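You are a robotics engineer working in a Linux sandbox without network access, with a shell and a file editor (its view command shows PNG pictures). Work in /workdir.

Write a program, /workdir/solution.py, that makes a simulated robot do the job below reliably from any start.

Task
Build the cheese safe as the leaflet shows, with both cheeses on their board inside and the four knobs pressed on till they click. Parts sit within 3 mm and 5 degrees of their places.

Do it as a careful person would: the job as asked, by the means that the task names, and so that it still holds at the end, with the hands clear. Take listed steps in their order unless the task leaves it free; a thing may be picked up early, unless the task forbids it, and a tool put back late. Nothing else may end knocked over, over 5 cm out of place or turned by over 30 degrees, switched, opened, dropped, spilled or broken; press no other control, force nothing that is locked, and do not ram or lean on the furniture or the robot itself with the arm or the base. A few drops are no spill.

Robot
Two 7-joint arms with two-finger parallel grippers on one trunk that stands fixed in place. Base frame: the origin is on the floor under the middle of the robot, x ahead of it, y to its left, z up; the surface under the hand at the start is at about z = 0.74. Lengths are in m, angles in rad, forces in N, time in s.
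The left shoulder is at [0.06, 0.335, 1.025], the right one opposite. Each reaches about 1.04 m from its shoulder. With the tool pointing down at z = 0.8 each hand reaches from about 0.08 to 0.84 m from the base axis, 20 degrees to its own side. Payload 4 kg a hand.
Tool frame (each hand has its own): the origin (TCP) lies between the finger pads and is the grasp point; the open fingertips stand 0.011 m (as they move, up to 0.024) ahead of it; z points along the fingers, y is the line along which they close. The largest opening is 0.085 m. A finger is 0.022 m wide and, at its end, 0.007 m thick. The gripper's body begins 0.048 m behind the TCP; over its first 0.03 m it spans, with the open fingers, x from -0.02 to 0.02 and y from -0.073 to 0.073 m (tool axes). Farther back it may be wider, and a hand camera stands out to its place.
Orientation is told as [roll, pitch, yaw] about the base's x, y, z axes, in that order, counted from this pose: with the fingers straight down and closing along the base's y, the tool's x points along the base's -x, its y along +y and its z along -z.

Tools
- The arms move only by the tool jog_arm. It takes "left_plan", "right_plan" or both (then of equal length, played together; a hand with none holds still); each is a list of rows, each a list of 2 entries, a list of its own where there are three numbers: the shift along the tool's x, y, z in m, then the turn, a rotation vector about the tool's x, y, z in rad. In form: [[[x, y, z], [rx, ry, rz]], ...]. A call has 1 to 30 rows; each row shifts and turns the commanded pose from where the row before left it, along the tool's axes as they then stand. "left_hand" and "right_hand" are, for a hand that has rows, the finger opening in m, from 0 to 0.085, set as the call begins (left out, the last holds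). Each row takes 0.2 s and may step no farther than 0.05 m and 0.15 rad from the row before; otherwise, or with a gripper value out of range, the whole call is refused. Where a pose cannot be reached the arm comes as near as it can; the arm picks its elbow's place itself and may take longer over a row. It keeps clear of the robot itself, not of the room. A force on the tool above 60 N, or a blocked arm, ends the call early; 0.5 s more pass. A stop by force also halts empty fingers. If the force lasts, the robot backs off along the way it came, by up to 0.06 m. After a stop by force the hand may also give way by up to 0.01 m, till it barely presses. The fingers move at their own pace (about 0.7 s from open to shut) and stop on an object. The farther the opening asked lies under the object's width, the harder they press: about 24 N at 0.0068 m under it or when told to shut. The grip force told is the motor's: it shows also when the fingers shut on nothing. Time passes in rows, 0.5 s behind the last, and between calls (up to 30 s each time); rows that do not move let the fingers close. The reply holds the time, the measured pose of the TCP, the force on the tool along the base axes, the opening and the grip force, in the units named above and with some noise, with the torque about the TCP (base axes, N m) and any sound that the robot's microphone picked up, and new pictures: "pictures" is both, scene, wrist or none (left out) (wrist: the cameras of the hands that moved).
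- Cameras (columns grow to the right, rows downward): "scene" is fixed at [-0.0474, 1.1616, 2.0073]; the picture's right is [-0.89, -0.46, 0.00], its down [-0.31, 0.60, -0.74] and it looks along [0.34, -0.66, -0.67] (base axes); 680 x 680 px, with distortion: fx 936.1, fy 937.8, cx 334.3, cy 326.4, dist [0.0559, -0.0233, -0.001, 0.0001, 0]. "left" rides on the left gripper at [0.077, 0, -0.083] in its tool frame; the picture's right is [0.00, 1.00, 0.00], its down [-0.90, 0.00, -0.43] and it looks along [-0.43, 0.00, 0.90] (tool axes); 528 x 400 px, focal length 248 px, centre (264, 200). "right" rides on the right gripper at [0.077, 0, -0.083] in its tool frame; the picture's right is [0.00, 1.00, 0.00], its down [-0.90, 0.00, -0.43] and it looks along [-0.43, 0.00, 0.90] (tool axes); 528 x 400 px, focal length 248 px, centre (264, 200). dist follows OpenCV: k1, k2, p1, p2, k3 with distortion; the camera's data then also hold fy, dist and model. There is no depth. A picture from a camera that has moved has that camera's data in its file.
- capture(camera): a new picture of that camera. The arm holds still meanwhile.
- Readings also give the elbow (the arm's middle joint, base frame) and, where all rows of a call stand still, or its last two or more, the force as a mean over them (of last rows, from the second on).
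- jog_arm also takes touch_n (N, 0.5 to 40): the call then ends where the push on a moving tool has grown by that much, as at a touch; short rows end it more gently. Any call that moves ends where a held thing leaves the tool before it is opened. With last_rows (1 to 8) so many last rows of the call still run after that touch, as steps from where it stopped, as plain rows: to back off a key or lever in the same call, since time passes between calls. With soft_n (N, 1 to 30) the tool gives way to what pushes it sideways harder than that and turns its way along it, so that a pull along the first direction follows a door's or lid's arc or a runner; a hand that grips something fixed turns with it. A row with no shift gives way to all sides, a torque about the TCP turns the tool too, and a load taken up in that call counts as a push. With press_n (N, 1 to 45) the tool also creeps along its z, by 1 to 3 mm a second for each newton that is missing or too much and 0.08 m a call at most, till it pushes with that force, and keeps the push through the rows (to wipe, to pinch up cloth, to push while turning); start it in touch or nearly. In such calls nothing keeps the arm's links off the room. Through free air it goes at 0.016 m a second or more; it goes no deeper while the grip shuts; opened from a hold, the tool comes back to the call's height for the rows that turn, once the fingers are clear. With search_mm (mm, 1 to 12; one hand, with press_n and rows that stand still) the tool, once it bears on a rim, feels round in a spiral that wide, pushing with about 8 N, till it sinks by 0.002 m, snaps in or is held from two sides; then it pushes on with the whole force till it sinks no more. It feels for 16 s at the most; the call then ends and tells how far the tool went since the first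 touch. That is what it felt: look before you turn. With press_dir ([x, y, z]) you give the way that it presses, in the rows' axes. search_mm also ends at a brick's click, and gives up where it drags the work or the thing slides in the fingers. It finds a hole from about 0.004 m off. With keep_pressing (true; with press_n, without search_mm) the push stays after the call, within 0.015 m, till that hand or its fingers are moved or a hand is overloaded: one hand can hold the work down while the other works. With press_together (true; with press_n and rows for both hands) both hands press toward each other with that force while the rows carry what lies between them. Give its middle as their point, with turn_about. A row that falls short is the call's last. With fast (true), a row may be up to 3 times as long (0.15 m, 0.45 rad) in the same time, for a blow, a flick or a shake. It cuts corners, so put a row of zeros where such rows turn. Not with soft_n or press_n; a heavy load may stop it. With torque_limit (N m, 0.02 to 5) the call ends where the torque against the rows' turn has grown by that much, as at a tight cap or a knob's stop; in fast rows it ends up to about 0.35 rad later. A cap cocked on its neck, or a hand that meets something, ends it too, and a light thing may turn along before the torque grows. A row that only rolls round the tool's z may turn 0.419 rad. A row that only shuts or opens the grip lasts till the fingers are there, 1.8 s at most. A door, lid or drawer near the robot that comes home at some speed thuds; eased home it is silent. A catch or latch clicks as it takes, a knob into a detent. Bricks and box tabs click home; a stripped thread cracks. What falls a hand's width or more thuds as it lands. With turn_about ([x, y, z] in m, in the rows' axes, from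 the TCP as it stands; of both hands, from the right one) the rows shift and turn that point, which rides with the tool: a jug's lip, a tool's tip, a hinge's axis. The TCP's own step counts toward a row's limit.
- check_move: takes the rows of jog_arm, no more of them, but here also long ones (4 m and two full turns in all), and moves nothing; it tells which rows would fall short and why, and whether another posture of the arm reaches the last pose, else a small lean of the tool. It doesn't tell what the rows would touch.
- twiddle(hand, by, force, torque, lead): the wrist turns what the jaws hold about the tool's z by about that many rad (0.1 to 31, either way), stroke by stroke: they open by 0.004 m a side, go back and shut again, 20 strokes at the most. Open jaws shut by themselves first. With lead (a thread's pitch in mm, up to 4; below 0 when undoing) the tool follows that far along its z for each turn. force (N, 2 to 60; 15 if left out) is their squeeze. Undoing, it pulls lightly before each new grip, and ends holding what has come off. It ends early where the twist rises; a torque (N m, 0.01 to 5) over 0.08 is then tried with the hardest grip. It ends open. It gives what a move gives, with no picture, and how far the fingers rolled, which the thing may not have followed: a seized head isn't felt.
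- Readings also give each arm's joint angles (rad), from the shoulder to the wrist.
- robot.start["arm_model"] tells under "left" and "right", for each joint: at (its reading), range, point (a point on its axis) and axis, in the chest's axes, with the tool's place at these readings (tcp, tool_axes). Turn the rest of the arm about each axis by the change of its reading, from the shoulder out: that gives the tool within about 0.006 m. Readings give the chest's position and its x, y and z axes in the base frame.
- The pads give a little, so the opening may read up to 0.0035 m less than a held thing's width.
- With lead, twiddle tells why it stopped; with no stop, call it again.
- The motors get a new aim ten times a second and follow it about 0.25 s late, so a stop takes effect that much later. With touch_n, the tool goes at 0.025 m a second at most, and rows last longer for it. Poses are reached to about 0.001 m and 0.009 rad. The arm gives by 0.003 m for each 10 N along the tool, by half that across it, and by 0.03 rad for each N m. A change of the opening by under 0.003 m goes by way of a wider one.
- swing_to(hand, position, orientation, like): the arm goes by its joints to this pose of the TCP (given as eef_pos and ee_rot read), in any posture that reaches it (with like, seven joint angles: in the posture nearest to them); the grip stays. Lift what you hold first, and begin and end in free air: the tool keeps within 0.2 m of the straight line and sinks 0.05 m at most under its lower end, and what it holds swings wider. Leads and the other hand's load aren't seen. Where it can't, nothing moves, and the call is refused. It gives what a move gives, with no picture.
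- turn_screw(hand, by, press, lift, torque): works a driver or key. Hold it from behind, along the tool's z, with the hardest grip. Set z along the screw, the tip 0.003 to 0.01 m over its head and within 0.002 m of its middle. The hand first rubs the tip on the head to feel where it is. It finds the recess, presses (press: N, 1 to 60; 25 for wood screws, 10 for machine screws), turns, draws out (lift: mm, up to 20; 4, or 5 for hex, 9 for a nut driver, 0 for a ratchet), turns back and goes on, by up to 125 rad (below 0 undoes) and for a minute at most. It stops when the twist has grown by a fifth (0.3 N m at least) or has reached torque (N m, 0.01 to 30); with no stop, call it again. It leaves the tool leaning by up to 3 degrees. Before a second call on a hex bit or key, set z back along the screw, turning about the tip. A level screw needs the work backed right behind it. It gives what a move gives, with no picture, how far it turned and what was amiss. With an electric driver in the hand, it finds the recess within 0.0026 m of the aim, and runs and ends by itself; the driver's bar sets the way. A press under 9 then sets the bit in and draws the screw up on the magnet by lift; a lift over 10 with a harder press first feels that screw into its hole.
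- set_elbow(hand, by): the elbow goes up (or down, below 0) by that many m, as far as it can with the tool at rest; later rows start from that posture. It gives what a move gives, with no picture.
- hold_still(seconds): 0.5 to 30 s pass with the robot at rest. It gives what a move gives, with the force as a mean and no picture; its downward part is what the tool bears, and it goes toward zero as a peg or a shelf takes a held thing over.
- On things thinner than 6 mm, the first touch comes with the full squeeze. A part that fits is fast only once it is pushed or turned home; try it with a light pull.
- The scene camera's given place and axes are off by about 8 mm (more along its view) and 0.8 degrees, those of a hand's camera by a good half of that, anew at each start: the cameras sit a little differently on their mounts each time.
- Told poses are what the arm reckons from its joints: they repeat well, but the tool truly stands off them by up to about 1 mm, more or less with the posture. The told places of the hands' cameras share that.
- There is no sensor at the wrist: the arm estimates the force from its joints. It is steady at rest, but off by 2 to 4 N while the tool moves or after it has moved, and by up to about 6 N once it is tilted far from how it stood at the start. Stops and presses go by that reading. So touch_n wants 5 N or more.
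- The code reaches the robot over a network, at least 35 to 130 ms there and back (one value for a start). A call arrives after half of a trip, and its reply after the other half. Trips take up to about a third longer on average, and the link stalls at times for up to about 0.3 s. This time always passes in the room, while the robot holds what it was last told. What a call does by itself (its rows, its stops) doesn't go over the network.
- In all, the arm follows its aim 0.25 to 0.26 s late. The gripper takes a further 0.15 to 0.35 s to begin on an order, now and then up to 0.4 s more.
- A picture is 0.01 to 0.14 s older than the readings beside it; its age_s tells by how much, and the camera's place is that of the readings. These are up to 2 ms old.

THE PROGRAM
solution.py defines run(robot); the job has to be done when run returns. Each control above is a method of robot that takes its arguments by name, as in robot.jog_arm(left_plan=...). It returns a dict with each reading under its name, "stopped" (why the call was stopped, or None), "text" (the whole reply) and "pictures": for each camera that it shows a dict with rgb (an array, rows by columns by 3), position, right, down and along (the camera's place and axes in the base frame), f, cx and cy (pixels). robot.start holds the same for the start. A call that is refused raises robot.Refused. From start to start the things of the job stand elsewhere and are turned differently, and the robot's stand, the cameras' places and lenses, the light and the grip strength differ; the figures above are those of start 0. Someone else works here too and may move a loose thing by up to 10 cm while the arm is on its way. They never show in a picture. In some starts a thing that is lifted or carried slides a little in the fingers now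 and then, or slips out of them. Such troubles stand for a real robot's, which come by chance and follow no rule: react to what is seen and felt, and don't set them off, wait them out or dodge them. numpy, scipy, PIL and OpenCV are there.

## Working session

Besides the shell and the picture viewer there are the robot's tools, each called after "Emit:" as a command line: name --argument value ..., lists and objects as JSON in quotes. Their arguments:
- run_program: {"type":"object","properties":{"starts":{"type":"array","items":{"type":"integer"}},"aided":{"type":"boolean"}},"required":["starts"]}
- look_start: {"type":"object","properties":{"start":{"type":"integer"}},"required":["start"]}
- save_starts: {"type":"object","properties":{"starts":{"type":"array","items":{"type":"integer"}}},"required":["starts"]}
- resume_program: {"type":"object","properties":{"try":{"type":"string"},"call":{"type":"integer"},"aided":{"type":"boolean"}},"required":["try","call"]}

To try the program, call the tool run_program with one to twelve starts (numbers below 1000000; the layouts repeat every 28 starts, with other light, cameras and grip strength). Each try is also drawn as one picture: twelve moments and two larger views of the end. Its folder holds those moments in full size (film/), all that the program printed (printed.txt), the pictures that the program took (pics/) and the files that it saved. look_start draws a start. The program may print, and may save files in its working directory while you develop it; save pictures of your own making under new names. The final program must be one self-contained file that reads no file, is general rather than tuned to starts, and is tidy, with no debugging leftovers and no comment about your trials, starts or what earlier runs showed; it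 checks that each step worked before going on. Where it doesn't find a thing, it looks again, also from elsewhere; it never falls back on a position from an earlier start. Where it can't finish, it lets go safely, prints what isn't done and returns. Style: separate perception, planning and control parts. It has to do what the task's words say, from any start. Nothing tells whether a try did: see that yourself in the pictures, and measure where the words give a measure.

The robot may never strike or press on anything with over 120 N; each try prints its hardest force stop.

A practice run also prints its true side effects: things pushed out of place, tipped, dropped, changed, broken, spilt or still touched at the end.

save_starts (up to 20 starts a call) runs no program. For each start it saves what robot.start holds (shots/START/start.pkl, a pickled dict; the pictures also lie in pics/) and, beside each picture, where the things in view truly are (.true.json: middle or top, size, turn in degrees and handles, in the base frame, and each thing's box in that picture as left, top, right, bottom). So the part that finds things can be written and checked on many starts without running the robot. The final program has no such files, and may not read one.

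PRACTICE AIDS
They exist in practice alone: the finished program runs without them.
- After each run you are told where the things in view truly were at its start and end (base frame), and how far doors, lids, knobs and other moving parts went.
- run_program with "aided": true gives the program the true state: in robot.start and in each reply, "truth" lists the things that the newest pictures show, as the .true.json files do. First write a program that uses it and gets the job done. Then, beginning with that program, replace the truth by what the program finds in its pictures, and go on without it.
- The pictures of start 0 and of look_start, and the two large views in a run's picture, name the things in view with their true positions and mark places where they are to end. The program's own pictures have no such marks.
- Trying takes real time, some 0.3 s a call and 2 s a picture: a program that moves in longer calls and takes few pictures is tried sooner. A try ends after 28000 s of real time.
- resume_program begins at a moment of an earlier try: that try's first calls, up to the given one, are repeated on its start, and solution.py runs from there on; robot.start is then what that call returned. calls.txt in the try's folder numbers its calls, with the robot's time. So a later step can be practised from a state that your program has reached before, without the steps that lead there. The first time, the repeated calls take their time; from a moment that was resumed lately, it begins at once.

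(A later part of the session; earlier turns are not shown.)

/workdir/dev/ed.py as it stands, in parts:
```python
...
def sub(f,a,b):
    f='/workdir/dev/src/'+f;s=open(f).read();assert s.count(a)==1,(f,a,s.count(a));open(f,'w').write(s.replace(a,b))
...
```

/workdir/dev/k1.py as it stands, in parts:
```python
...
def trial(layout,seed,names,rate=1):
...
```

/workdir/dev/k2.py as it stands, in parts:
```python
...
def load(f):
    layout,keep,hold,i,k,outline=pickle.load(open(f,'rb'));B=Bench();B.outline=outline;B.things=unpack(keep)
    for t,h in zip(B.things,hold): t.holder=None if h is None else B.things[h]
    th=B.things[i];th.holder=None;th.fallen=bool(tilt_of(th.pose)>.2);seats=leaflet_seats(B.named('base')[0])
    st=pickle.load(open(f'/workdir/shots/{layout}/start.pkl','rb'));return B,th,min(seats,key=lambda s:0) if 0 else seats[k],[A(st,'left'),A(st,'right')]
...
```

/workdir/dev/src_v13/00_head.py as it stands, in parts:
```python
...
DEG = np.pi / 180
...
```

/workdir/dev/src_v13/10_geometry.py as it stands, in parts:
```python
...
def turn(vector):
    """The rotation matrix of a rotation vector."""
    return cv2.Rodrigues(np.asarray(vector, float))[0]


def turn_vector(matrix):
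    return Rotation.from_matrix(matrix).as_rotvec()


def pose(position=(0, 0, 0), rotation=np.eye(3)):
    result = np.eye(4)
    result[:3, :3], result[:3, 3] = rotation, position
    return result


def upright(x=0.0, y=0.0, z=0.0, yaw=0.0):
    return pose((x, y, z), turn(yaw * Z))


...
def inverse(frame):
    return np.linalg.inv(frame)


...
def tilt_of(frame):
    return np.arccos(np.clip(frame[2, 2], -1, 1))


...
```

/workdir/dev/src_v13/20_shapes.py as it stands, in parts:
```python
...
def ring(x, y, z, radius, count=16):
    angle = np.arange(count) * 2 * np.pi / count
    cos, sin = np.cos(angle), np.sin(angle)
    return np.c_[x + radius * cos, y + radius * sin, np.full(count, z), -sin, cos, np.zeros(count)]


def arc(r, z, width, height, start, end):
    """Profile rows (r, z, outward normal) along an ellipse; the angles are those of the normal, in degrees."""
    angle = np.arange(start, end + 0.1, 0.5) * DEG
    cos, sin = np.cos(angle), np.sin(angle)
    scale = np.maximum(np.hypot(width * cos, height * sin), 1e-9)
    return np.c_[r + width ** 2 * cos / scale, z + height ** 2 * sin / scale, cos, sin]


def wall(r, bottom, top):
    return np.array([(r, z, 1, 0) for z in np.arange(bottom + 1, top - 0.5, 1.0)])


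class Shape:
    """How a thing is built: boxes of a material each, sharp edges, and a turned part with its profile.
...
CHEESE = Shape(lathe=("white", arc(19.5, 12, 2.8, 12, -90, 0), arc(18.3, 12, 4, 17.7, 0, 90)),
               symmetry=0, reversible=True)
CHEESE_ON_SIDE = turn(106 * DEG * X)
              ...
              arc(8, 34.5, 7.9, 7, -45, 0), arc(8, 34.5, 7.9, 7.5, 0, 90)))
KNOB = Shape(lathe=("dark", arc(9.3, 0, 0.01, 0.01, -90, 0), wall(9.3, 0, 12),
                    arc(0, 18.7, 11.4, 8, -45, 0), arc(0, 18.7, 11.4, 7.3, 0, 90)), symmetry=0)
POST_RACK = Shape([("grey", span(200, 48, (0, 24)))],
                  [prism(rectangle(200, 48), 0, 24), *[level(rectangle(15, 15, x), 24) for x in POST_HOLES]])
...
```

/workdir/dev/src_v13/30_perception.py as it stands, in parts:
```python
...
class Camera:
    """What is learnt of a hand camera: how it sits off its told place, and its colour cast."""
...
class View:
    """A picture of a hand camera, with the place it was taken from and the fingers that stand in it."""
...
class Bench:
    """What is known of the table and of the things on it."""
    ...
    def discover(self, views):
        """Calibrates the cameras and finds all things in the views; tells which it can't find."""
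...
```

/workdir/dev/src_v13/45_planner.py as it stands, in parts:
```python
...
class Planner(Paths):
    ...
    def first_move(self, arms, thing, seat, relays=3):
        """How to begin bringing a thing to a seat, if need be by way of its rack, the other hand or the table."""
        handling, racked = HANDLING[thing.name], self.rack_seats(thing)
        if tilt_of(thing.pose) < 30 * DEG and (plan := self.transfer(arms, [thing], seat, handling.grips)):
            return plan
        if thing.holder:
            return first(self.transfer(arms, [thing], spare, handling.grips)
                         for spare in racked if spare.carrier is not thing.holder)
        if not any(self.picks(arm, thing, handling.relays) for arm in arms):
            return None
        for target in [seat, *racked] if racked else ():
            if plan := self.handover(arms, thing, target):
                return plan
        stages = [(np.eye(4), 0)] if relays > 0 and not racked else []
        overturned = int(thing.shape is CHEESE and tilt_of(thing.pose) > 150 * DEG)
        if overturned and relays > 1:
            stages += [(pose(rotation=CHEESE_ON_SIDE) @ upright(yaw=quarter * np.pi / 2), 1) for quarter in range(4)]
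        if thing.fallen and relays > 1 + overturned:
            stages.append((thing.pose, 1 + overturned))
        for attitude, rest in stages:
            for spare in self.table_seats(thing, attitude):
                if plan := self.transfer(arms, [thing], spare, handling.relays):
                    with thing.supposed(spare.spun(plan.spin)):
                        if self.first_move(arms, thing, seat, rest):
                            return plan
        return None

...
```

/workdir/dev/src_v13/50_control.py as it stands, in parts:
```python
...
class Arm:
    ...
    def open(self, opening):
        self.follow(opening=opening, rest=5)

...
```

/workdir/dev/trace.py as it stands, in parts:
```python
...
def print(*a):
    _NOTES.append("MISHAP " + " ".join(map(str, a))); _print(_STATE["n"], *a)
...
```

View /workdir/dev/a.png

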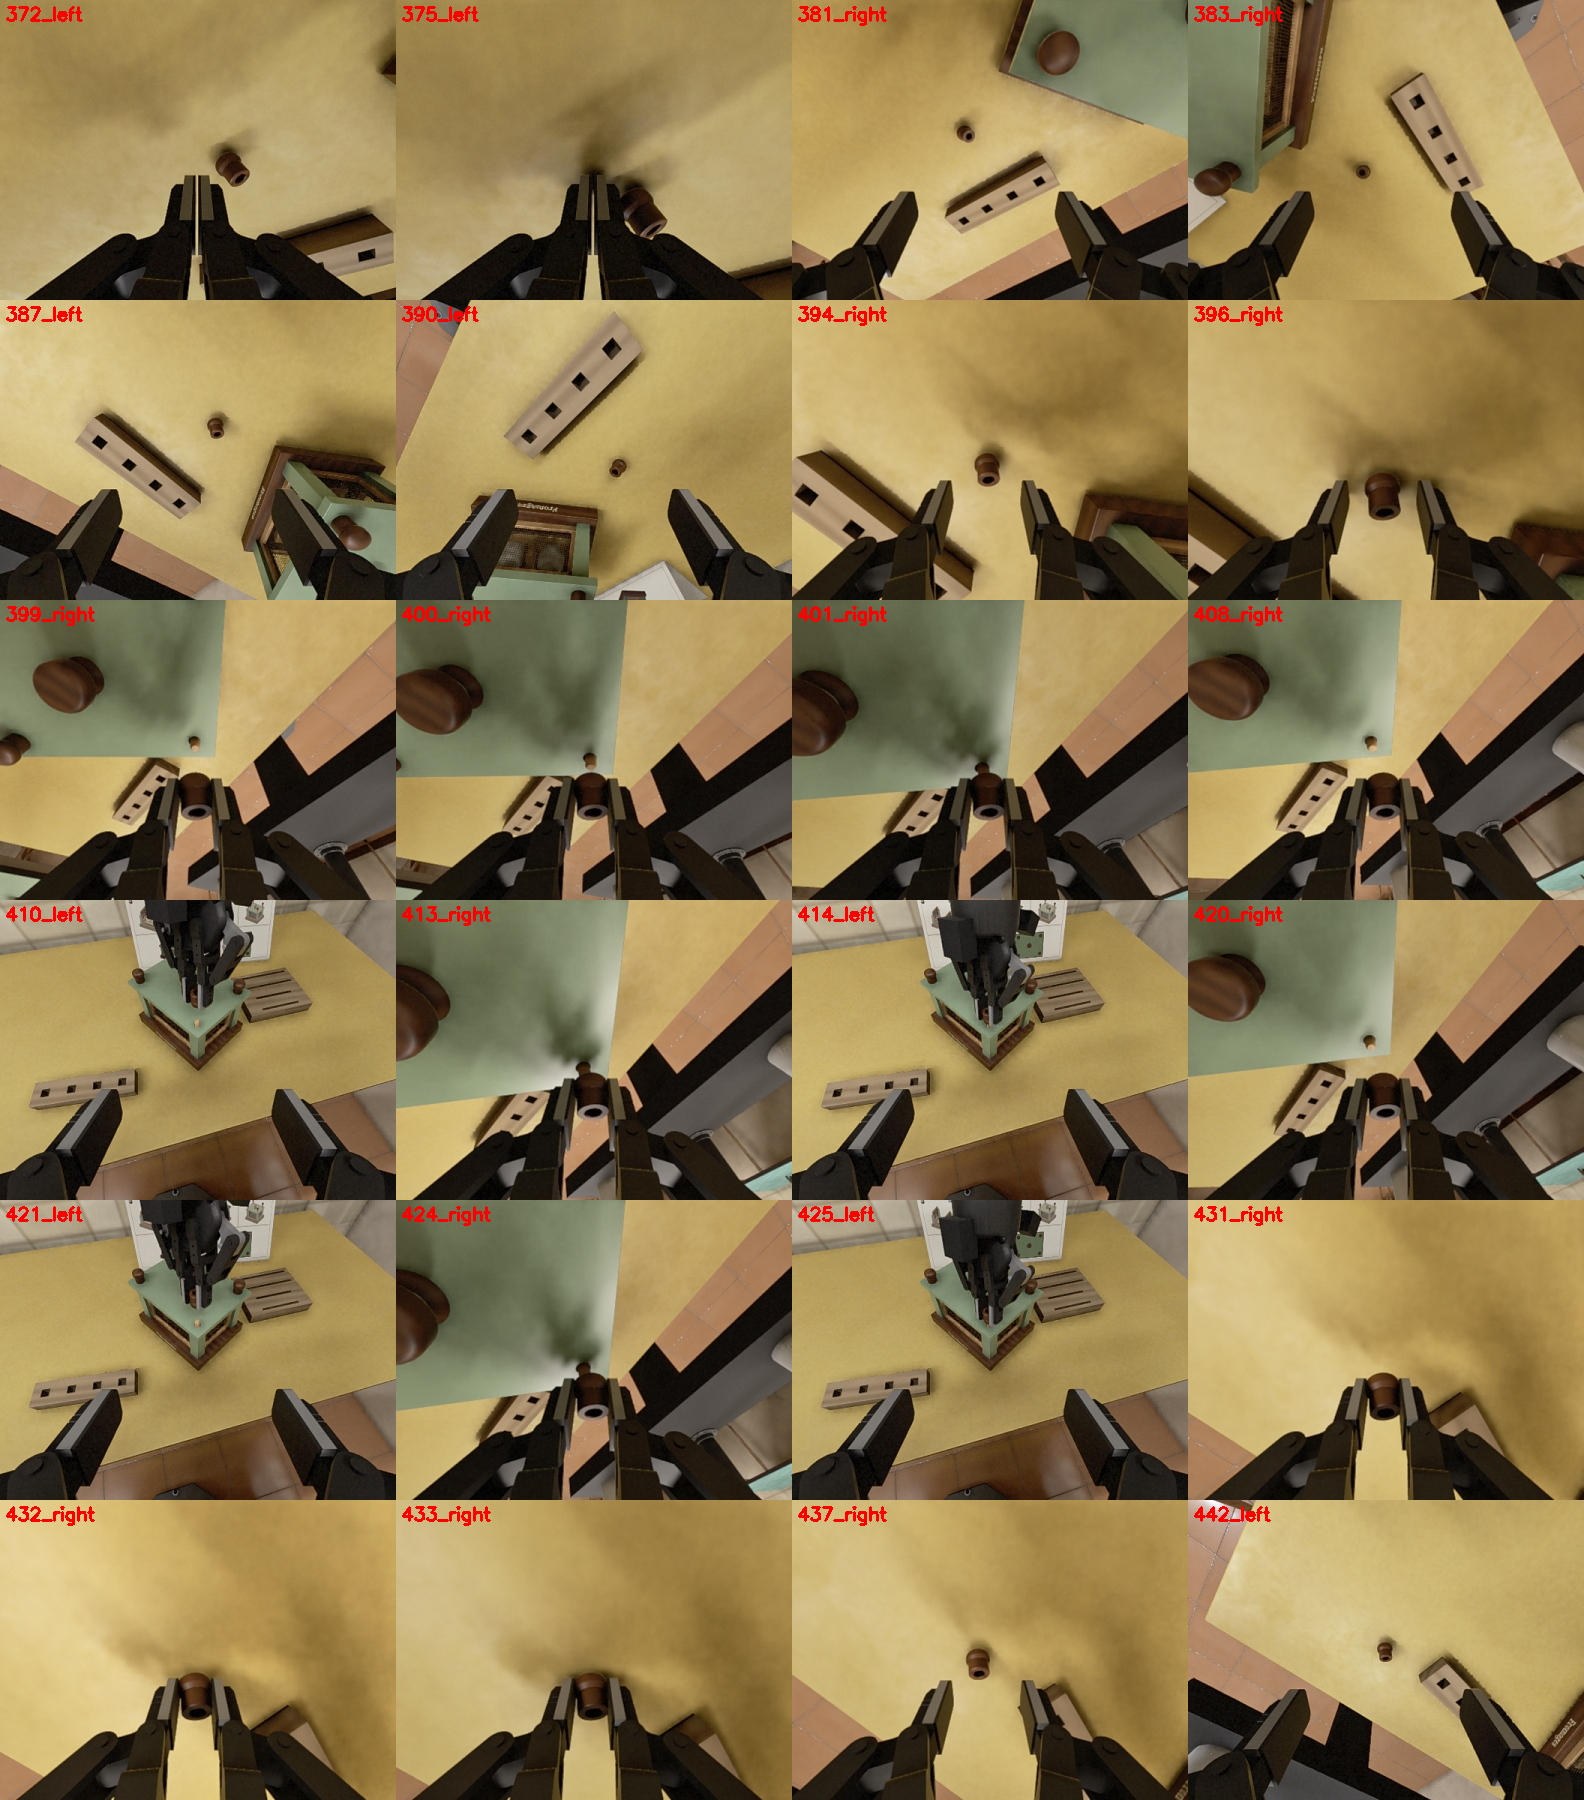

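```bash
cd /workdir/dev; sed -n 1,156p src/20_shapes.py; sed -n 1145,1200p ../solution.py; grep -n "def face_top" -A22 src/30_perception.py;  grep -n "def face_grooves" -A14 src/30_perception.py; grep -n "def support_at" -A10 src/30_perception.py; grep -n "^class View" -A40 src/30_perception.py; cat ../runs/045_start338/pics/394_right.json
```

```text
# ======================================================================================
# The things (their measures are in mm)
# ======================================================================================

def span(x, y, z):
    """A box as rows of its lowest and highest corner; a single number stands for a centred width."""
    return np.array([(-side / 2, side / 2) if np.isscalar(side) else sorted(side) for side in (x, y, z)]).T


def rectangle(length, width, x=0.0, y=0.0):
    return np.array([(-1, -1), (1, -1), (1, 1), (-1, 1)]) * (length / 2, width / 2) + (x, y)


def line(start, end):
    """Samples along an edge, as rows of point and direction."""
    start, end = np.asarray(start, float), np.asarray(end, float)
    length = np.linalg.norm(end - start)
    count = int(np.clip(round(length / 5), 3, 20))
    inset = min(1.5 / length, 0.25)
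    share = inset + (1 - 2 * inset) * (np.arange(count) + 0.5) / count
    return np.c_[start + share[:, None] * (end - start), np.tile((end - start) / length, (count, 1))]


def loop(corners):
    return np.vstack([line(a, b) for a, b in zip(corners, np.roll(corners, -1, axis=0))])


def level(polygon, z):
    return loop(np.c_[polygon, np.full(len(polygon), z)])


def prism(polygon, bottom, top):
    uprights = [line((*corner, bottom), (*corner, top)) for corner in polygon]
    return np.vstack([level(polygon, bottom), level(polygon, top), *uprights])


def ring(x, y, z, radius, count=16):
    angle = np.arange(count) * 2 * np.pi / count
    cos, sin = np.cos(angle), np.sin(angle)
    return np.c_[x + radius * cos, y + radius * sin, np.full(count, z), -sin, cos, np.zeros(count)]


def arc(r, z, width, height, start, end):
    """Profile rows (r, z, outward normal) along an ellipse; the angles are those of the normal, in degrees."""
    angle = np.arange(start, end + 0.1, 0.5) * DEG
    cos, sin = np.cos(angle), np.sin(angle)
    scale = np.maximum(np.hypot(width * cos, height * sin), 1e-9)
    return np.c_[r + width ** 2 * cos / scale, z + height ** 2 * sin / scale, cos, sin]


def wall(r, bottom, top):
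    return np.array([(r, z, 1, 0) for z in np.arange(bottom + 1, top - 0.5, 1.0)])


class Shape:
    """How a thing is built: boxes of a material each, sharp edges, and a turned part with its profile.

    The skin is a cloud of points all over it, and each solid has a cloud of its own, told with its material.
    The paint is a few points that show the first material.
    A reversible thing is much the same when it is upside down; a slender one doesn't stand by itself.
    """

    def __init__(self, solids=(), edges=(), lathe=None, symmetry=2, reversible=False, skin=None, paint=None):
        self.squares, self.symmetry, self.reversible = len(solids), symmetry, reversible
        self.profile, self.hoops = np.empty((0, 4)), np.empty((0, 3))
        if lathe:
            r, z = np.vstack(lathe[1:]).T[:2]
            solids = [*solids, (lathe[0], span(2 * r.max(), 2 * r.max(), (z.min(), z.max())))]
            self.profile = np.vstack(lathe[1:]) * (MM, MM, 1, 1)
            self.hoops = np.vstack([ring(0, 0, *at, 12)[:, :3] for at in zip(z[::45], r[::45])]) * MM
        self.materials = [material for material, _ in solids]
        self.boxes = np.array([box for _, box in solids]) * MM
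        self.edges = np.vstack([np.empty((0, 6)), *edges]) * (MM, MM, MM, 1, 1, 1)
        surface = np.vstack([box_points(self.boxes[:self.squares], 11 * MM), self.hoops])
        self.skin = surface if skin is None else skin * MM
        self.clouds = [(None, self.skin)] if skin is not None else [
            (material, box_points(box[None], 20 * MM) if index < self.squares else self.hoops)
            for index, (material, box) in enumerate(zip(self.materials, self.boxes))]
        self.centre = (self.boxes[:, 0].min(axis=0) + self.boxes[:, 1].max(axis=0)) / 2
        self.size = self.boxes[:, 1].max(axis=0) - self.boxes[:, 0].min(axis=0)
        self.slender = self.size[2] > 3 * self.size.min()
        self.radii = np.sqrt(np.sum(self.size ** 2) - self.size ** 2) / 2
        main = box_points(self.boxes[:1], self.size.max() / 5) if self.squares else self.hoops[::3]
        self.paint = 0.9 * main + 0.1 * main.mean(axis=0) if paint is None else paint * MM
        self.flip = turned(np.eye(4), np.pi * X, self.boxes[0].mean(axis=0) if paint is None else self.centre)

    def outline(self, eye):
        """The edge samples that the thing itself doesn't hide from the point eye."""
        edges, rim = self.edges, self.rim(eye)
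        return np.vstack([edges[~blocked(self.boxes, edges[:, :3], eye, -0.2 * MM)],
                          rim[~blocked(self.boxes[:self.squares], rim[:, :3], eye, -0.2 * MM)]])

    def rim(self, eye):
        """Samples along the line where the turned part meets its background, about 2 mm apart."""
        r, z, out, up = self.profile.T
        cosine = (r * out + up * (z - eye[2])) / (out * max(np.hypot(*eye[:2]), 0.1 * np.abs(eye[2])) + 1e-12)
        grazed = np.abs(cosine) < 1
        spread = np.arccos(cosine[grazed])
        angle = np.arctan2(eye[1], eye[0]) + np.r_[spread, -spread]
        r, z, out, up = np.tile(self.profile[grazed], (2, 1)).T
        points = np.c_[r * np.cos(angle), r * np.sin(angle), z]
        normals = np.c_[out * np.cos(angle), out * np.sin(angle), up]
        kept = np.unique(np.round(points / (2 * MM)), axis=0, return_index=True)[1]
        points, normals, rays = points[kept], normals[kept], eye - points[kept]
        share = (self.profile[:, 1] - points[:, 2:]) / (rays[:, 2:] + 1e-9)
        passing = np.linalg.norm(points[:, None, :2] + share[..., None] * rays[:, None, :2], axis=2)
        return np.c_[points, unit(np.cross(normals, rays))][~(passing < self.profile[:, 0] - 0.3 * MM).any(axis=1)]


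def post_shape():
    """A square post with a tenon below, a dowel on top and grooves in its +x and +y faces."""
    half, slot, floor = 10.9, 3.7, 5.0
    section = [(-half, -half), (half, -half), (half, -slot), (floor, -slot), (floor, slot), (half, slot),
               (half, half), (slot, half), (slot, floor), (-slot, floor), (-slot, half), (-half, half)]
    uprights = [line((*corner, 16), (*corner, 106)) for corner in section if half in np.abs(corner)]
    shoulders = [line((*corner, 16), (*corner * inward, 16))
                 for corner in rectangle(2 * half, 2 * half) for inward in ((0.6, 1), (1, 0.6))]
    return Shape([("green", span(2 * half, 2 * half, (16, 106))), (None, span(13, 13, (0, 16)))],
                 [level(section, 106), prism(rectangle(13, 13), 0, 16), *uprights, *shoulders],
                 (None, wall(4.4, 106, 124), arc(2.4, 124, 2, 3, 0, 90)), symmetry=1)


def panel_shape(length):
    """A wooden frame round a gauze."""
    window = rectangle(length - 2 * RAIL, 88 - 2 * RAIL, 0, 44)
    rails = np.insert(rectangle(length - RAIL, 88 - RAIL, 0, 44), 1, 0, axis=1)
    return Shape([("light", span(length, 6, (76, 88))), (None, span(length, 6, (0, 76)))],
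                 [prism(rectangle(length, 6), 0, 88), *[loop(np.insert(window, 1, y, axis=1)) for y in (-3, 3)]],
                 reversible=True, paint=loop(rails)[::2, :3])


def leaflet_shape():
    """A sheet that leans back along x over a flat stand; it is found by where its white foot meets the table."""
    slope = np.array([np.cos(60 * DEG), 0, np.sin(60 * DEG)])
    sheet = [up * slope + side * Y for up, side in rectangle(297, 420, 148.5)]
    skin = [up * slope + side * Y for up in np.linspace(0, 297, 21) for side in np.linspace(-210, 210, 29)]
    skin += [185 * X + side * Y for side in np.linspace(-210, 210, 29)]
    return Shape([("white", span((0, 12), 420, (-1, 0))), ("table", span((-12, 0), 420, (-1, 0)))], [loop(sheet)],
                 symmetry=1, skin=np.array(skin))


CORNERS = rectangle(160, 112)
POST_HOLES = (-75, -25, 25, 75)
PANEL_SLOTS = {-60: "short panel", -20: "short panel", 20: "long panel", 60: "long panel"}
BASE_TOP, RACK_FLOOR, TENON, POST_TOP, RAIL, PLATE = 29, 8, 16, 106, 11, 9

BASE = Shape([("dark", span(206, 158, (0, BASE_TOP)))],
             [prism(rectangle(206, 158), 0, BASE_TOP), *[level(rectangle(15, 15, *at), BASE_TOP) for at in CORNERS]])
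BOARD = Shape([("light", span(124, 72, (0, 8))), (None, span(14, 44, (8, 36)))], [prism(rectangle(124, 72), 0, 8)])
CHEESE = Shape(lathe=("white", arc(19.5, 12, 2.8, 12, -90, 0), arc(18.3, 12, 4, 17.7, 0, 90)),
               symmetry=0, reversible=True)
CHEESE_ON_SIDE = turn(106 * DEG * X)
POST = post_shape()
ROOF = Shape([("green", span(200, 150, (0, PLATE)))],
        standing = tilt_of(part.pose) < 0.2 and part.skin[:, 2].min() < self.height + 3 * MM
        part.holder, part.fallen = best.holder, not (standing or best.holder)
        if part.shape is POST:
            self.face_grooves(part, views)
        if not part.holder:
            self.track(part, views)
        return True

    def misses(self, thing, views):
        """Whether a thing isn't where it should be; unless its holder keeps it fast, it is refitted too."""
        if not thing.holder or thing.shape is CHEESE:
            return self.track(thing, views).bad
        found = fit([thing], views, self.besides(thing), thing.pose, SEATED)
        return found.samples >= 50 and found.support < GONE

    def review(self, views, distance=0.5):
        """Brings all things that the views show up to date; tells which of those that are astray it can't find."""
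        for thing in self.named("base", "post rack", "panel rack", "leaflet"):
            if thing.astray or self.misses(thing, views):
                thing.astray &= not (self.track(thing, views).merit > LIKELY or self.relocate(thing, views, distance))
        doubtful = [part for part in self.named(*PARTS) if not part.astray and self.misses(part, views)]
        for part in self.named(*PARTS):
            part.astray = part.astray and not self.recover(part, views)
        missing = [thing.name for thing in self.things if thing.astray]
        for part in doubtful:
            if not (missing and part.holder) and self.misses(part, views):
                self.recover(part, views)
        return missing


# ======================================================================================
# Planning
# ======================================================================================

class Linkage:
    """The joints of one arm: where they put the tool, and which angles reach a pose."""

    REACH = 0.726
    WRIST = 0.31
    BENT = np.array([0, 0.6, 0, 1.3, 0, 1.2, 0])
    ELBOW_UP = np.array([1, 1, 0, 1, 1, 1, 1])

    def __init__(self, model, chest):
        self.rest = np.array(model["at"])
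        self.low, self.high = np.array(model["range"]).T
        self.points = apply(chest, model["point"])
        self.axes = unit(np.array(model["axis"]) @ chest[:3, :3].T)
        self.tool = chest @ pose(model["tcp"], turn(turn_vector(np.array(model["tool_axes"]).T)))
        self.shoulder = self.points[1]

    def chain(self, angles):
        """The tool's pose, and the axis and a point of each joint."""
        rotation, shift, axes, points = np.eye(3), np.zeros(3), [], []
        for axis, point, change in zip(self.axes, self.points, angles - self.rest):
            axes.append(rotation @ axis)
            points.append(rotation @ point + shift)
581:    def face_top(self, cheese, view):
582-        """Turns the model of a standing cheese over if a close view shows its foot, the wider face, uppermost."""
583-        places = cheese.pose, cheese.pose @ CHEESE.flip
584-        top, foot = (self.support_at(cheese, place, [view], UNMOVED) for place in places)
585-        if foot > max(top + 0.07, LIKELY):
586-            cheese.pose, cheese.holder, cheese.fallen, cheese.fumbles = places[1], None, True, 1
587-
588-    def calibrate(self, views, landmarks):
589-        """Finds how the cameras sit on the hands, and how high the table is."""
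590-        own_views = {view.camera: [other for other in views if other.camera is view.camera] for view in views}
591-        self.height = np.median(sum([calibrate(camera, own, landmarks) for camera, own in own_views.items()], []))
592-
593-    def discover(self, views):
594-        """Calibrates the cameras and finds all things in the views; tells which it can't find."""
595-        self.things, self.outline = [], Chart(views, *self.AREA).table(self.height)
596-        landmarks = []
597-        for group in kit(self.height)[:5]:
598-            for _, move in self.places(group, views, sum(landmarks, []))[:1]:
599-                landmarks.append([thing.moved(move) for thing in group])
600-        self.calibrate(views, landmarks)
601-        self.outline, missing = Chart(views, *self.AREA).table(self.height), []
602-        for group in kit(self.height):
603-            found = self.find(group, views, self.things)
567:    def face_grooves(self, post, views):
568-        """Turns a post's model by quarter turns till its grooves lie where the views show dark strips."""
569-        strip = np.array([(11, 0, z) for z in range(30, 101, 10)] + [(8, 0, POST_TOP + 0.1)] * 3) * MM
570-        darkness = np.zeros(4)
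571-        for quarter, view in itertools.product(range(4), views):
572-            frame = post.pose @ upright(yaw=quarter * np.pi / 2)
573-            points = apply(frame, strip[:, None] + np.outer((-7.2, 0, 7.2), Y) * MM)
574-            seen = view.shows(points.reshape(-1, 3), [post, *self.besides(post)]).reshape(-1, 3).all(axis=1)
575-            pixels = view.project(points)
576-            left, middle, right = np.log(sample(view.rgb, pixels).sum(axis=2) + 20).T
577-            width = np.linalg.norm(pixels[:, 0] - pixels[:, 2], axis=1)
578-            darkness[quarter] += np.sum(seen * width * (np.clip(np.minimum(left, right) - middle, 0, 0.5) - 0.15))
579-        post.pose = post.pose @ upright(yaw=np.argmax(darkness + np.roll(darkness, -1) + (5, 0, 0, 0)) * np.pi / 2)
580-
581-    def face_top(self, cheese, view):
648:    def support_at(self, part, place, views, slack=SEATED):
649-        """How well the views agree with a part at a certain pose."""
650-        return fit([Thing(part.name, part.shape, place)], views, self.besides(part), place, slack).merit
651-
652-    def track_guide(self, guide, drawn, view):
653-        """Refits a part that guides another, starting from its drawn place, if enough of it is in view."""
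654-        change = drawn @ inverse(guide.pose)
655-        found = fit([guide.moved(change)], [view], self.besides(guide), drawn, SEATED)
656-        if found.good and found.samples >= 40:
657-            guide.pose = found.change @ drawn
658-
58:class View:
59-    """A picture of a hand camera, with the place it was taken from and the fingers that stand in it."""
60-
61-    def __init__(self, picture, camera, tool, opening):
62-        self.rgb = picture["rgb"].astype(np.float32)
63-        self.camera, self.tool, self.hand = camera, tool, finger_boxes(opening)
64-        axes = np.array([picture["right"], picture["down"], picture["along"]]).T
65-        self.told = pose(picture["position"], turn(turn_vector(axes)))
66-        self.focal, self.middle = picture["f"], np.array([picture["cx"], picture["cy"]]) - 0.5
67-        self.size = np.array(self.rgb.shape[1::-1])
68-        if camera.balance is None:
69-            camera.balance_on(self.rgb)
70-
71-    @property
72-    def pose(self):
73-        return self.told @ self.camera.mount
74-
75-    @property
76-    def eye(self):
77-        return self.pose[:3, 3]
78-
79-    def project(self, points):
80-        local = apply(inverse(self.pose), points)
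81-        return local[..., :2] / np.maximum(local[..., 2:], MM) * self.focal + self.middle
82-
83-    def rays(self, pixels):
84-        return np.insert((pixels - self.middle) / self.focal, 2, 1, axis=-1) @ self.pose[:3, :3].T
85-
86-    def meet(self, pixels, z):
87-        """Where the rays through some pixels come down to a height."""
88-        rays = self.rays(pixels)
89-        return self.eye + rays * ((z - self.eye[2]) / np.minimum(rays[..., 2], -1e-3))[..., None]
90-
91-    def framed(self, pixels):
92-        return ((pixels > 2) & (pixels < self.size - 3)).all(axis=-1)
93-
94-    def shows(self, points, things=()):
95-        """Which points lie in the picture with neither the hand nor one of the things before them."""
96-        seen = self.framed(self.project(points))
97-        for frame, boxes, grow in [(self.tool, self.hand, MM)] + [(t.pose, t.shape.boxes, -0.2 * MM) for t in things]:
98-            into = inverse(frame)
{"position": [0.6706, 0.0374, 0.9128], "right": [0.614, -0.7887, -0.0344], "down": [-0.7597, -0.6022, 0.2456], "along": [-0.2144, -0.1246, -0.9688], "f": 247.6, "cx": 264.0, "cy": 200.0, "age_s": 0.091}
```

```bash
cd /workdir/dev; cat p1.py lib.py | head -60; sed -n 80,142p trace.py | cut -c1-220; grep -n "^class Camera" -A50 src/30_perception.py | head -70; grep -n "    def track(" -A40 src/30_perception.py
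```

```text
# offline: plan the whole job on the true layouts
from lib import *
import sys,os
import collections
NAMES={'panel holder':'panel rack','post holder':'post rack','cheese safe base':'base','corner post':'post','short gauze panel':'short panel','long gauze panel':'long panel','cheese board':'board','small goat cheese':'cheese','cheese safe roof':'roof','wooden knob':'knob'}
def bench_of(s):
    B=Bench();B.outline=np.array([[.35,-.9],[1.15,-.9],[1.15,.7],[.35,.7]],np.float32)
    for t in truth(s):
        n=NAMES[t['name']];B.things.append(Thing(n,SHAPES[n],upright(*t['centre'][:2],t['foot_top_z'][0],t['yaw']*DEG)))
    P=B.named('post');c=np.mean([p.centre for p in P],0);d=max((p.centre-c for p in P),key=np.linalg.norm)
    r=Thing('post rack',POST_RACK,upright(*c[:2],.74,np.arctan2(d[1],d[0])));B.things.append(r)
    for p in P:p.holder=r
    P=B.named('short panel','long panel');c=np.mean([p.centre for p in P],0);d=B.named('long panel')[0].centre-B.named('short panel')[0].centre
    r=Thing('panel rack',PANEL_RACK,upright(*c[:2],.74,np.arctan2(d[1],d[0])-np.pi/2));B.things.append(r)
    for p in P:p.holder=r
    for r in RUNS:
        if int(r.split('start')[1])%28==s:
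            T,B.outline=pickle.load(open(f'/tmp/bench_{r}.pkl','rb'))
            B.things=[t for t in B.things if t.name!='knob']+[Thing(n,{'knob':KNOB,'leaflet':LEAFLET}[n],p) for n,p in T if n in('knob','leaflet')]
    return B
class A:
    def __init__(s,st,side):
        s.side=side;s.outward=1 if side=='left' else -1;s.linkage=Linkage(st['arm_model'][side],pose(st['chest position'],np.array(st['chest axes']).T))
def pitch(g): return np.degrees(np.arcsin(g.pads[2,0]))
def walk(s,visit):
    st=pickle.load(open(f'/workdir/shots/{s}/start.pkl','rb'));arms=[A(st,'left'),A(st,'right')];B=bench_of(s);P=Planner(B);base=B.named('base')[0];out=[];t0=time.time()
    seats=leaflet_seats(base)
    for seat in seats:
            G=HANDLING[seat.name].grips
            if seat is seats[1]:
                sh=P.base_shift(arms,base,seats[1:]);B.move(base,pose(sh));out.append(str((sh[:2]*1e3).round()) if sh.any() else '')
            free=[t for t in B.named(seat.name) if t not in B.family(base)]
            if not free: continue
            T=P.transfer(arms,free,seat,G)
            if T is None:
                w=P.way_clearing(arms,free,seat,B.named('panel rack','post rack'))
                if w: B.move(w[0],pose(w[1]));out.append(f'[{w[0].name} {(w[1]*1e3).round()}]');T=P.transfer(arms,free,seat,G)
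            if T is None: out.append(seat.name[:2]+':NONE');th=free[0]
            else: th=T.thing;out.append(visit(P,arms,T))
            th.pose=seat.goal;th.holder=base;seat.part=th
    print(s,' '.join(o for o in out if o),f'{time.time()-t0:.0f}s',flush=True)
def visit(P,arms,T):
    th,seat=T.thing,T.seat;L=T.arm.linkage;a=L.eased(shifted(th.pose@T.grip.tool,P.DRAW*Z));b=shifted(seat.spun(T.spin)@T.grip.tool,seat.hover*Z)
    r=P.route(L,L.posture(a),a,b,T.grip.width,Load(th,inverse(T.grip.tool),T.grip,th.pose));w=''
    if r and 'panel' in th.name:
        T.arm.tool=r[0][-1];T.arm.angles=L.posture(b)
        with th.supposed(b@inverse(T.grip.tool)):
            W=[x for x in arms if x is not T.arm][0];W.angles=W.linkage.posture(hand_pose((0.36,W.outward*0.56,1.08),W.outward*0.6));t=(P.watchposts(W,T.arm,th.centre-0.02*Z) or [None])[0]
        w='!W' if t is None else f'w{abs(t[:3,2]@b[:3,1])*10:.0f}'
    return f'{seat.name[0]}{T.arm.side[0]}{pitch(T.grip):.0f}'+('s' if T.grip.pads[2,3]>HANDLING[seat.name].heights[0]*MM+1e-4 else '')+(f'({T.cost:.1f})' if T.cost>.8 else '')+('' if r else '!R')+w
if __name__=='__main__':
  for s in map(int,sys.argv[1:]): walk(s,visit)
import glob,time
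from util import *
from layouts import truth
exec(compile(''.join(open(f).read() for f in sorted(glob.glob('/workdir/dev/src/*.py'))),'/tmp/src.py','exec'))
open('/tmp/src.py','w').write(''.join(open(f).read() for f in sorted(glob.glob('/workdir/dev/src/*.py'))))
RUNS=['010_start35','010_start47','010_start52']+[f'011_start{n}' for n in (29,33,39,43,45,48,51,54)]
def tool_of(o,side): return pose(o[side+'_eef_pos'],Rotation.from_euler('xyz',o[side+'_ee_rot']).as_matrix()@np.diag([-1.,1,-1]))
def views_of(S,cams=None):
def _(old, s, pick): _STATE['held'] = pick; return old(s, pick)
@_wrap(Handler, 'see_load')
def _(old, s):
    old(s); e = s.load.hold @ s.load.grip.pads; e = inverse(pads_in_tool(s.load.grip.width)) @ e
    _NOTES.append(f"     HOLD d{(e[:3, 3] / MM).round(1)} r{(turn_vector(e[:3, :3]) * 1e3).round()}")
@_wrap(Handler, 'lower')
def _(old, s, plan):
    old(s, plan); seat = plan.seat; s.carry(); _NOTES.append(f"INSERT {seat.name} off {((s.load.thing.centre - apply(seat.goal, s.load.thing.shape.centre)) / MM).round(1)}")
@_wrap(Bench, 'review')
def _(old, s, views, *a):
    _FITS.append(dict(n=-1, ns=[v.n for v in views], bench=[(t.name, t.pose.copy(), t.holder and s.things.index(t.holder), t.fallen, t.astray, [(h and s.things.index(h), p) for h, p in t.haunts]) for t in s.things], outl
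    _STATE['quiet'] = True; r = old(s, views, *a); _STATE['quiet'] = False; return r
@_wrap(Bench, 'recover')
def _(old, s, part, views):
    r = old(s, part, views); _NOTES.append(f"FOUND {part.name} {r} {part.centre.round(3)} tilt {tilt_of(part.pose) / DEG:.0f} fallen {part.fallen} holder {part.holder and part.holder.name}"); return r
# fault injection: _FAULTS maps "name count" to "drop" or "slide"
_COUNT = Counter()
@_wrap(Handler, 'take')
def _(old, s, pick):
    _COUNT[pick.thing.name] += 1; _STATE['fault'] = _FAULTS.get(f"{pick.thing.name} {_COUNT[pick.thing.name]}"); return old(s, pick)
@_wrap(Arm, 'shut')
def _(old, s):
    if _STATE.get('fault') != 'slide': return old(s)
    _STATE['fault'] = None; aim = s.aim; rng = np.random.default_rng(int(s.tool[0, 3] * 1e4))
    up, a = rng.uniform(6, 17) * MM, rng.uniform(-0.15, 0.15); _NOTES.append(f"FAULT slide {up / MM:.0f} {a:.2f}")
    s.follow(turned(shifted(aim, up * Z), a * aim[:3, 1], aim[:3, 3])); old(s); s.tool = aim
@_wrap(Worker, 'move')
def _(old, s, *path, **k):
    if not (s.load and _STATE.get('fault') == 'drop' and len(path) > 4): return old(s, *path, **k)
    _STATE['fault'] = None; rng = np.random.default_rng(int(s.arm.tool[0, 3] * 1e4)); cut = int(rng.uniform(0.05, 0.9) * len(path)); _NOTES.append(f"FAULT drop at {cut}/{len(path)}")
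    s.arm.follow(*path[:cut + 1], pace=k.get('pace'), rest=0); s.arm.follow(*path[cut + 1:cut + 5], opening=s.load.grip.width + 0.02, pace=k.get('pace'), rest=1); s.arm.squeeze = 0; s.carry()
@_wrap(Bench, 'face_grooves')
def _(old, s, post, views):
    was = post.pose; old(s, post, views)
    if _FAULTS.get('twist') and post is s.named('post')[0] and post.holder and post.holder.shape is POST_RACK and not _STATE.get('twisted'):
        _STATE.setdefault('q', 1 + int(post.pose[0, 3] * 1e4) % 3); post.pose = post.pose @ upright(yaw=_STATE['q'] * np.pi / 2)
    elif post is s.named('post')[0] and post.holder and post.holder.shape is BASE: _STATE['twisted'] = True
    if not np.allclose(was, post.pose): _NOTES.append(f"VIA grooves {yaw_of(inverse(was) @ post.pose) / DEG:.0f} v{len(views)}")
_run = run
def run(robot):
    resume = ()
    if _RESUME:
        import sys; sys.path.insert(0, '/workdir/dev')
        from util import load_log
        def off(r):
            o = [e[2] for e in load_log(r[0]) if e[3] == r[1]][0]
            return sum(np.abs(np.subtract(o[k], robot.start[k])).sum() for k in ('left_joint angles', 'right_joint angles'))
        resume = min(_RESUME, key=off)
    t = _Trace(robot, *resume)
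    if 'random' in _FAULTS:
        rng = np.random.default_rng(int(t.start['pictures']['left']['rgb'].sum())); drops, slides, *part = _FAULTS['random']
        keys = ['board 1', 'cheese 1', 'cheese 2', 'post 1', 'post 2', 'post 3', 'post 4', 'short panel 1', 'short panel 2', 'long panel 1', 'long panel 2', 'roof 1', 'knob 1', 'knob 2', 'knob 3', 'knob 4']
        for i, k in enumerate(rng.permutation(keys[slice(*part) if part else slice(None)])[:drops + slides]): _FAULTS[str(k)] = 'drop' if i < drops else 'slide'
        _NOTES.append(f'FAULTS {_FAULTS}')
    _STATE['t'] = t; t0 = _time.time(); c0 = _time.process_time()
    try: _run(t)
    except Exception: print(_traceback.format_exc()[-900:])
    finally:
        _pickle.dump(t.log, open('log.pkl', 'wb')); _pickle.dump(_FITS, open('fits.pkl', 'wb'))
        open('notes.txt', 'w').write('\n'.join(_NOTES) + '\n')
        print('calls', t.n, 'real %.0f cpu %.0f' % (_time.time() - t0, _time.process_time() - c0))
43:class Camera:
44-    """What is learnt of a hand camera: how it sits off its told place, and its colour cast."""
45-
46-    def __init__(self):
47-        self.mount = np.eye(4)
48-        self.balance = None
49-
50-    def balance_on(self, rgb):
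51-        red, green, blue = colours = rgb[::4, ::4].reshape(-1, 3).T
52-        yellow = (blue < 0.62 * green) & (red < 1.32 * green) & (red > 0.95 * green) & (green > 50)
53-        if not yellow.any():
54-            raise Mishap("the table isn't in sight")
55-        self.balance = (TABLE_COLOUR / np.median(colours[:, yellow], axis=1)).astype(np.float32)
56-
57-
58-class View:
59-    """A picture of a hand camera, with the place it was taken from and the fingers that stand in it."""
60-
61-    def __init__(self, picture, camera, tool, opening):
62-        self.rgb = picture["rgb"].astype(np.float32)
63-        self.camera, self.tool, self.hand = camera, tool, finger_boxes(opening)
64-        axes = np.array([picture["right"], picture["down"], picture["along"]]).T
65-        self.told = pose(picture["position"], turn(turn_vector(axes)))
66-        self.focal, self.middle = picture["f"], np.array([picture["cx"], picture["cy"]]) - 0.5
67-        self.size = np.array(self.rgb.shape[1::-1])
68-        if camera.balance is None:
69-            camera.balance_on(self.rgb)
70-
71-    @property
72-    def pose(self):
73-        return self.told @ self.camera.mount
74-
75-    @property
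76-    def eye(self):
77-        return self.pose[:3, 3]
78-
79-    def project(self, points):
80-        local = apply(inverse(self.pose), points)
81-        return local[..., :2] / np.maximum(local[..., 2:], MM) * self.focal + self.middle
82-
83-    def rays(self, pixels):
84-        return np.insert((pixels - self.middle) / self.focal, 2, 1, axis=-1) @ self.pose[:3, :3].T
85-
86-    def meet(self, pixels, z):
87-        """Where the rays through some pixels come down to a height."""
88-        rays = self.rays(pixels)
89-        return self.eye + rays * ((z - self.eye[2]) / np.minimum(rays[..., 2], -1e-3))[..., None]
90-
91-    def framed(self, pixels):
92-        return ((pixels > 2) & (pixels < self.size - 3)).all(axis=-1)
93-
617:    def track(self, thing, views, lead=0.1):
618-        """Refits a thing, with all that it carries, near where it is thought to be."""
619-        if not (thing.holder or thing.fallen):
620-            self.move(thing, upright(*thing.pose[:2, 3], self.height, yaw_of(thing.pose)) @ inverse(thing.pose))
621-        group = [member for member in self.family(thing) if member is thing or not member.astray]
622-        slacks = (SEATED, ASKEW) if thing.holder or thing.fallen else (UNMOVED, ON_TABLE)
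623-        fits = [fit(group, views, self.besides(*group), thing.pose, slack) for slack in slacks]
624-        return self.accept(thing, *fits, lead)
625-
626-    def track_held(self, thing, views, pads, rolls):
627-        """Refits a thing that may have rolled between the pads, slid down, or swung about them."""
628-        shape, others = thing.shape, self.besides(thing)
629-        firm, slid = fit([thing], views, others, pads, ROLLED if rolls else HELD), Fit(np.eye(4), 0, 0)
630-        slack = PIVOTED if shape is ROOF else SLID if shape.symmetry else SUNK
631-        wide = np.arange(0.3, 1.25 if shape.slender else 0.4, 0.15)
632-        for swings in [(0, -0.15, 0.15), (*wide, *-wide)] if shape.symmetry else [(0,)]:
633-            if max(firm.merit, slid.merit) < (0.55 if slid.samples else 0.85):
634-                for sink, swing in itertools.product((-6, 2, 10, 18, 26), swings):
635-                    start = turned(pose(-sink * MM * lane(pads)), swing * pads[:3, 1], pads[:3, 3])
636-                    found = fit([thing.moved(start)], views, others, pads, slack).after(start)
637-                    slid = max(slid, found, key=lambda found: found.merit)
638-        return self.accept(thing, firm, slid)
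639-
640-    def accept(self, thing, likely, unlikely, lead=0.1):
641-        """Moves a thing by the likely fit, unless the other one is better by some lead; gives the chosen fit."""
642-        lead *= 0.5 if likely.bad else 1.5 if thing.holder else 1
643-        found = unlikely if unlikely.good and unlikely.support > likely.support + lead else likely
644-        if found.good:
645-            self.move(thing, found.change)
646-        return found
647-
648-    def support_at(self, part, place, views, slack=SEATED):
649-        """How well the views agree with a part at a certain pose."""
650-        return fit([Thing(part.name, part.shape, place)], views, self.besides(part), place, slack).merit
651-
652-    def track_guide(self, guide, drawn, view):
653-        """Refits a part that guides another, starting from its drawn place, if enough of it is in view."""
654-        change = drawn @ inverse(guide.pose)
655-        found = fit([guide.moved(change)], [view], self.besides(guide), drawn, SEATED)
656-        if found.good and found.samples >= 40:
657-            guide.pose = found.change @ drawn
```

```bash
cd /workdir/dev; sed -n 112,175p src/45_planner.py; cat > e1.py <<'E'
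from ed import *
sub(S,'''KNOB = Shape(lathe=("dark", arc(9.3, 0, 0.01, 0.01, -90, 0), wall(9.3, 0, 12),
                    arc(0, 18.7, 11.4, 8, -45, 0), arc(0, 18.7, 11.4, 7.3, 0, 90)), symmetry=0)
''','''KNOB = Shape(edges=[ring(0, 0, 0, 4.7)], symmetry=0,
             lathe=("dark", arc(9.3, 0, 0.01, 0.01, -90, 0), wall(9.3, 0, 12),
                    arc(0, 18.7, 11.4, 8, -45, 0), arc(0, 18.7, 11.4, 7.3, 0, 90)))
TILT_ON_SIDE = {CHEESE: 106 * DEG, KNOB: 90 * DEG}
''')
sub(S,'CHEESE_ON_SIDE = turn(106 * DEG * X)\n','')
sub(P,'''        overturned = int(thing.shape is CHEESE and tilt_of(thing.pose) > 150 * DEG)
        if overturned and relays > 1:
            stages += [(pose(rotation=CHEESE_ON_SIDE) @ upright(yaw=quarter * np.pi / 2), 1) for quarter in range(4)]
''','''        overturned = int(thing.shape in TILT_ON_SIDE and tilt_of(thing.pose) > 150 * DEG)
        if overturned and relays > 1:
            on_side = pose(rotation=turn(TILT_ON_SIDE[thing.shape] * X))
            stages += [(on_side @ upright(yaw=quarter * np.pi / 2), 1) for quarter in range(4)]
''')
E
cat ed.py | head -20; python e1.py
cat > u1.py <<'E'
# offline: plan for an upside-down knob
from k1 import *
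import k1
k1.lying=lambda th,rng: turn(rng.uniform(0,6.3)*Z)@turn(rng.uniform(172,180)*DEG*X)
TILT_ON_SIDE[KNOB]=float(sys.argv[1])*DEG
out=[]
for s in map(int,sys.argv[2:]): out+=trial(s,100+s,['knob'])
print(sum(x[1] for x in out),len(out))
E
cat > u2.py <<'E'
from lib import *
import json,sys
def view(run,n,cams,opening=.085):
    f=glob.glob(f'/workdir/runs/{run}/pics/{n:03d}_*.png')[0];j=json.load(open(f[:-3]+'json'));j['rgb']=cv2.imread(f)[...,::-1]
    side=f.split('_')[-1][:-4];C=pose(j['position'],turn(turn_vector(np.array([j['right'],j['down'],j['along']]).T)))
    a=np.arctan2(.43,.9);M=pose((.077,0,-.083),np.array([[0,1,0],[-np.cos(a),0,-np.sin(a)],[-np.sin(a),0,np.cos(a)]]).T)
    return View(j,cams[side],C@inverse(M),opening)
def numbers(run): return sorted(int(f.split('/')[-1][:3]) for f in glob.glob(f'/workdir/runs/{run}/pics/*.png') if '/000_' not in f)
if __name__=='__main__':
    run='045_start338';cams={'left':Camera(),'right':Camera()};B=Bench();print(B.discover([view(run,n,cams) for n in numbers(run)[:8]]))
    pickle.dump(({k:(c.mount,c.balance) for k,c in cams.items()},[(t.name,t.pose) for t in B.things],B.outline,B.height),open('/tmp/u2.pkl','wb'))
E
export OMP_NUM_THREADS=1; (V=1 timeout 150 python u1.py 90 2 > u1.txt 2>&1 &) ; time python u2.py; sleep 20; cat u1.txt
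```

```text
class Seat:
    """A place for a part: its pose on the carrier (or on the table), and the seats whose parts guide it there."""
    name: str
    carrier: Thing
    offset: np.ndarray
    guides: tuple = ()
    part: Thing = None
    done: bool = False
    clicked: bool = False
    tries: int = 0

    @property
    def drawn(self):
        """The pose for the part, as the leaflet draws it."""
        return self.carrier.pose @ self.offset if self.carrier else self.offset

    @property
    def goal(self):
        """The pose for the part, after where its guides really stand."""
        goal, guides = self.drawn, [guide for guide in self.guides if guide.part]
        if not guides:
            return goal
        tops = [guide.part.shape.size[2] * Z for guide in guides]
        meant = np.array([apply(guide.drawn, top) @ (1, 1j, 0) for guide, top in zip(guides, tops)])
        found = np.array([apply(guide.part.pose, top) @ (1, 1j, 0) for guide, top in zip(guides, tops)])
        yaw = np.angle(np.vdot(meant - meant.mean(), found - found.mean()))
        shift = found.mean() - meant.mean()
        return shifted(turned(goal, yaw * Z, goal[:3, 3]), (shift.real, shift.imag, 0))

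    @property
    def spins(self):
        """The turns about the upright with which the part may sit here."""
        ways = PARTS[self.name].symmetry if self.carrier else 0
        ways = 4 if self.carrier and self.carrier.shape is POST_RACK else ways
        return np.linspace(0, 2 * np.pi, ways or 24, endpoint=False)

    def spun(self, spin):
        goal = self.goal
        return turned(goal, spin * Z, apply(goal, PARTS[self.name].centre))

    @property
    def depth(self):
        """How far the part goes in."""
        if not self.carrier:
            return 0
        return (HANDLING[self.name].depth if self.carrier.shape is BASE else TENON) * MM

    @property
    def hover(self):
        """How far above its goal the part is clear of all that it has to pass."""
        return self.depth + (29 if self.guides and "panel" in self.name else 15) * MM

    def holds(self, part, distance=2.5 * MM, angle=4 * DEG):
        """Whether a part is in this place."""
        error, shape = inverse(self.goal) @ part.pose, part.shape
        twisted = abs(wrapped(shape.symmetry * yaw_of(error))) / max(shape.symmetry, 1)
        off = np.linalg.norm(apply(error, shape.centre) - shape.centre)
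        return off < distance and max(tilt_of(error), twisted) < angle

    def taken_by(self, part):
        """Whether a part stands about here, however it is turned."""
        return self.holds(part, 15 * MM, np.inf) and tilt_of(part.pose) < 30 * DEG


P='45_planner.py';J='60_job.py';V='30_perception.py';C='50_control.py';S='20_shapes.py';G='10_geometry.py';K='40_linkage.py';H='00_head.py'
def sub(f,a,b):
    f='/workdir/dev/src/'+f;s=open(f).read();assert s.count(a)==1,(f,a,s.count(a));open(f,'w').write(s.replace(a,b))
def redef(f,start,end,new):
    f='/workdir/dev/src/'+f;s=open(f).read();assert s.count(start)==1,(start,s.count(start));i=s.index(start);j=s.index(end,i+len(start)) if end else len(s);open(f,'w').write(s[:i]+new+s[j:])
[]
real	1m5.657s
user	0m55.436s
sys	0m1.030s
```

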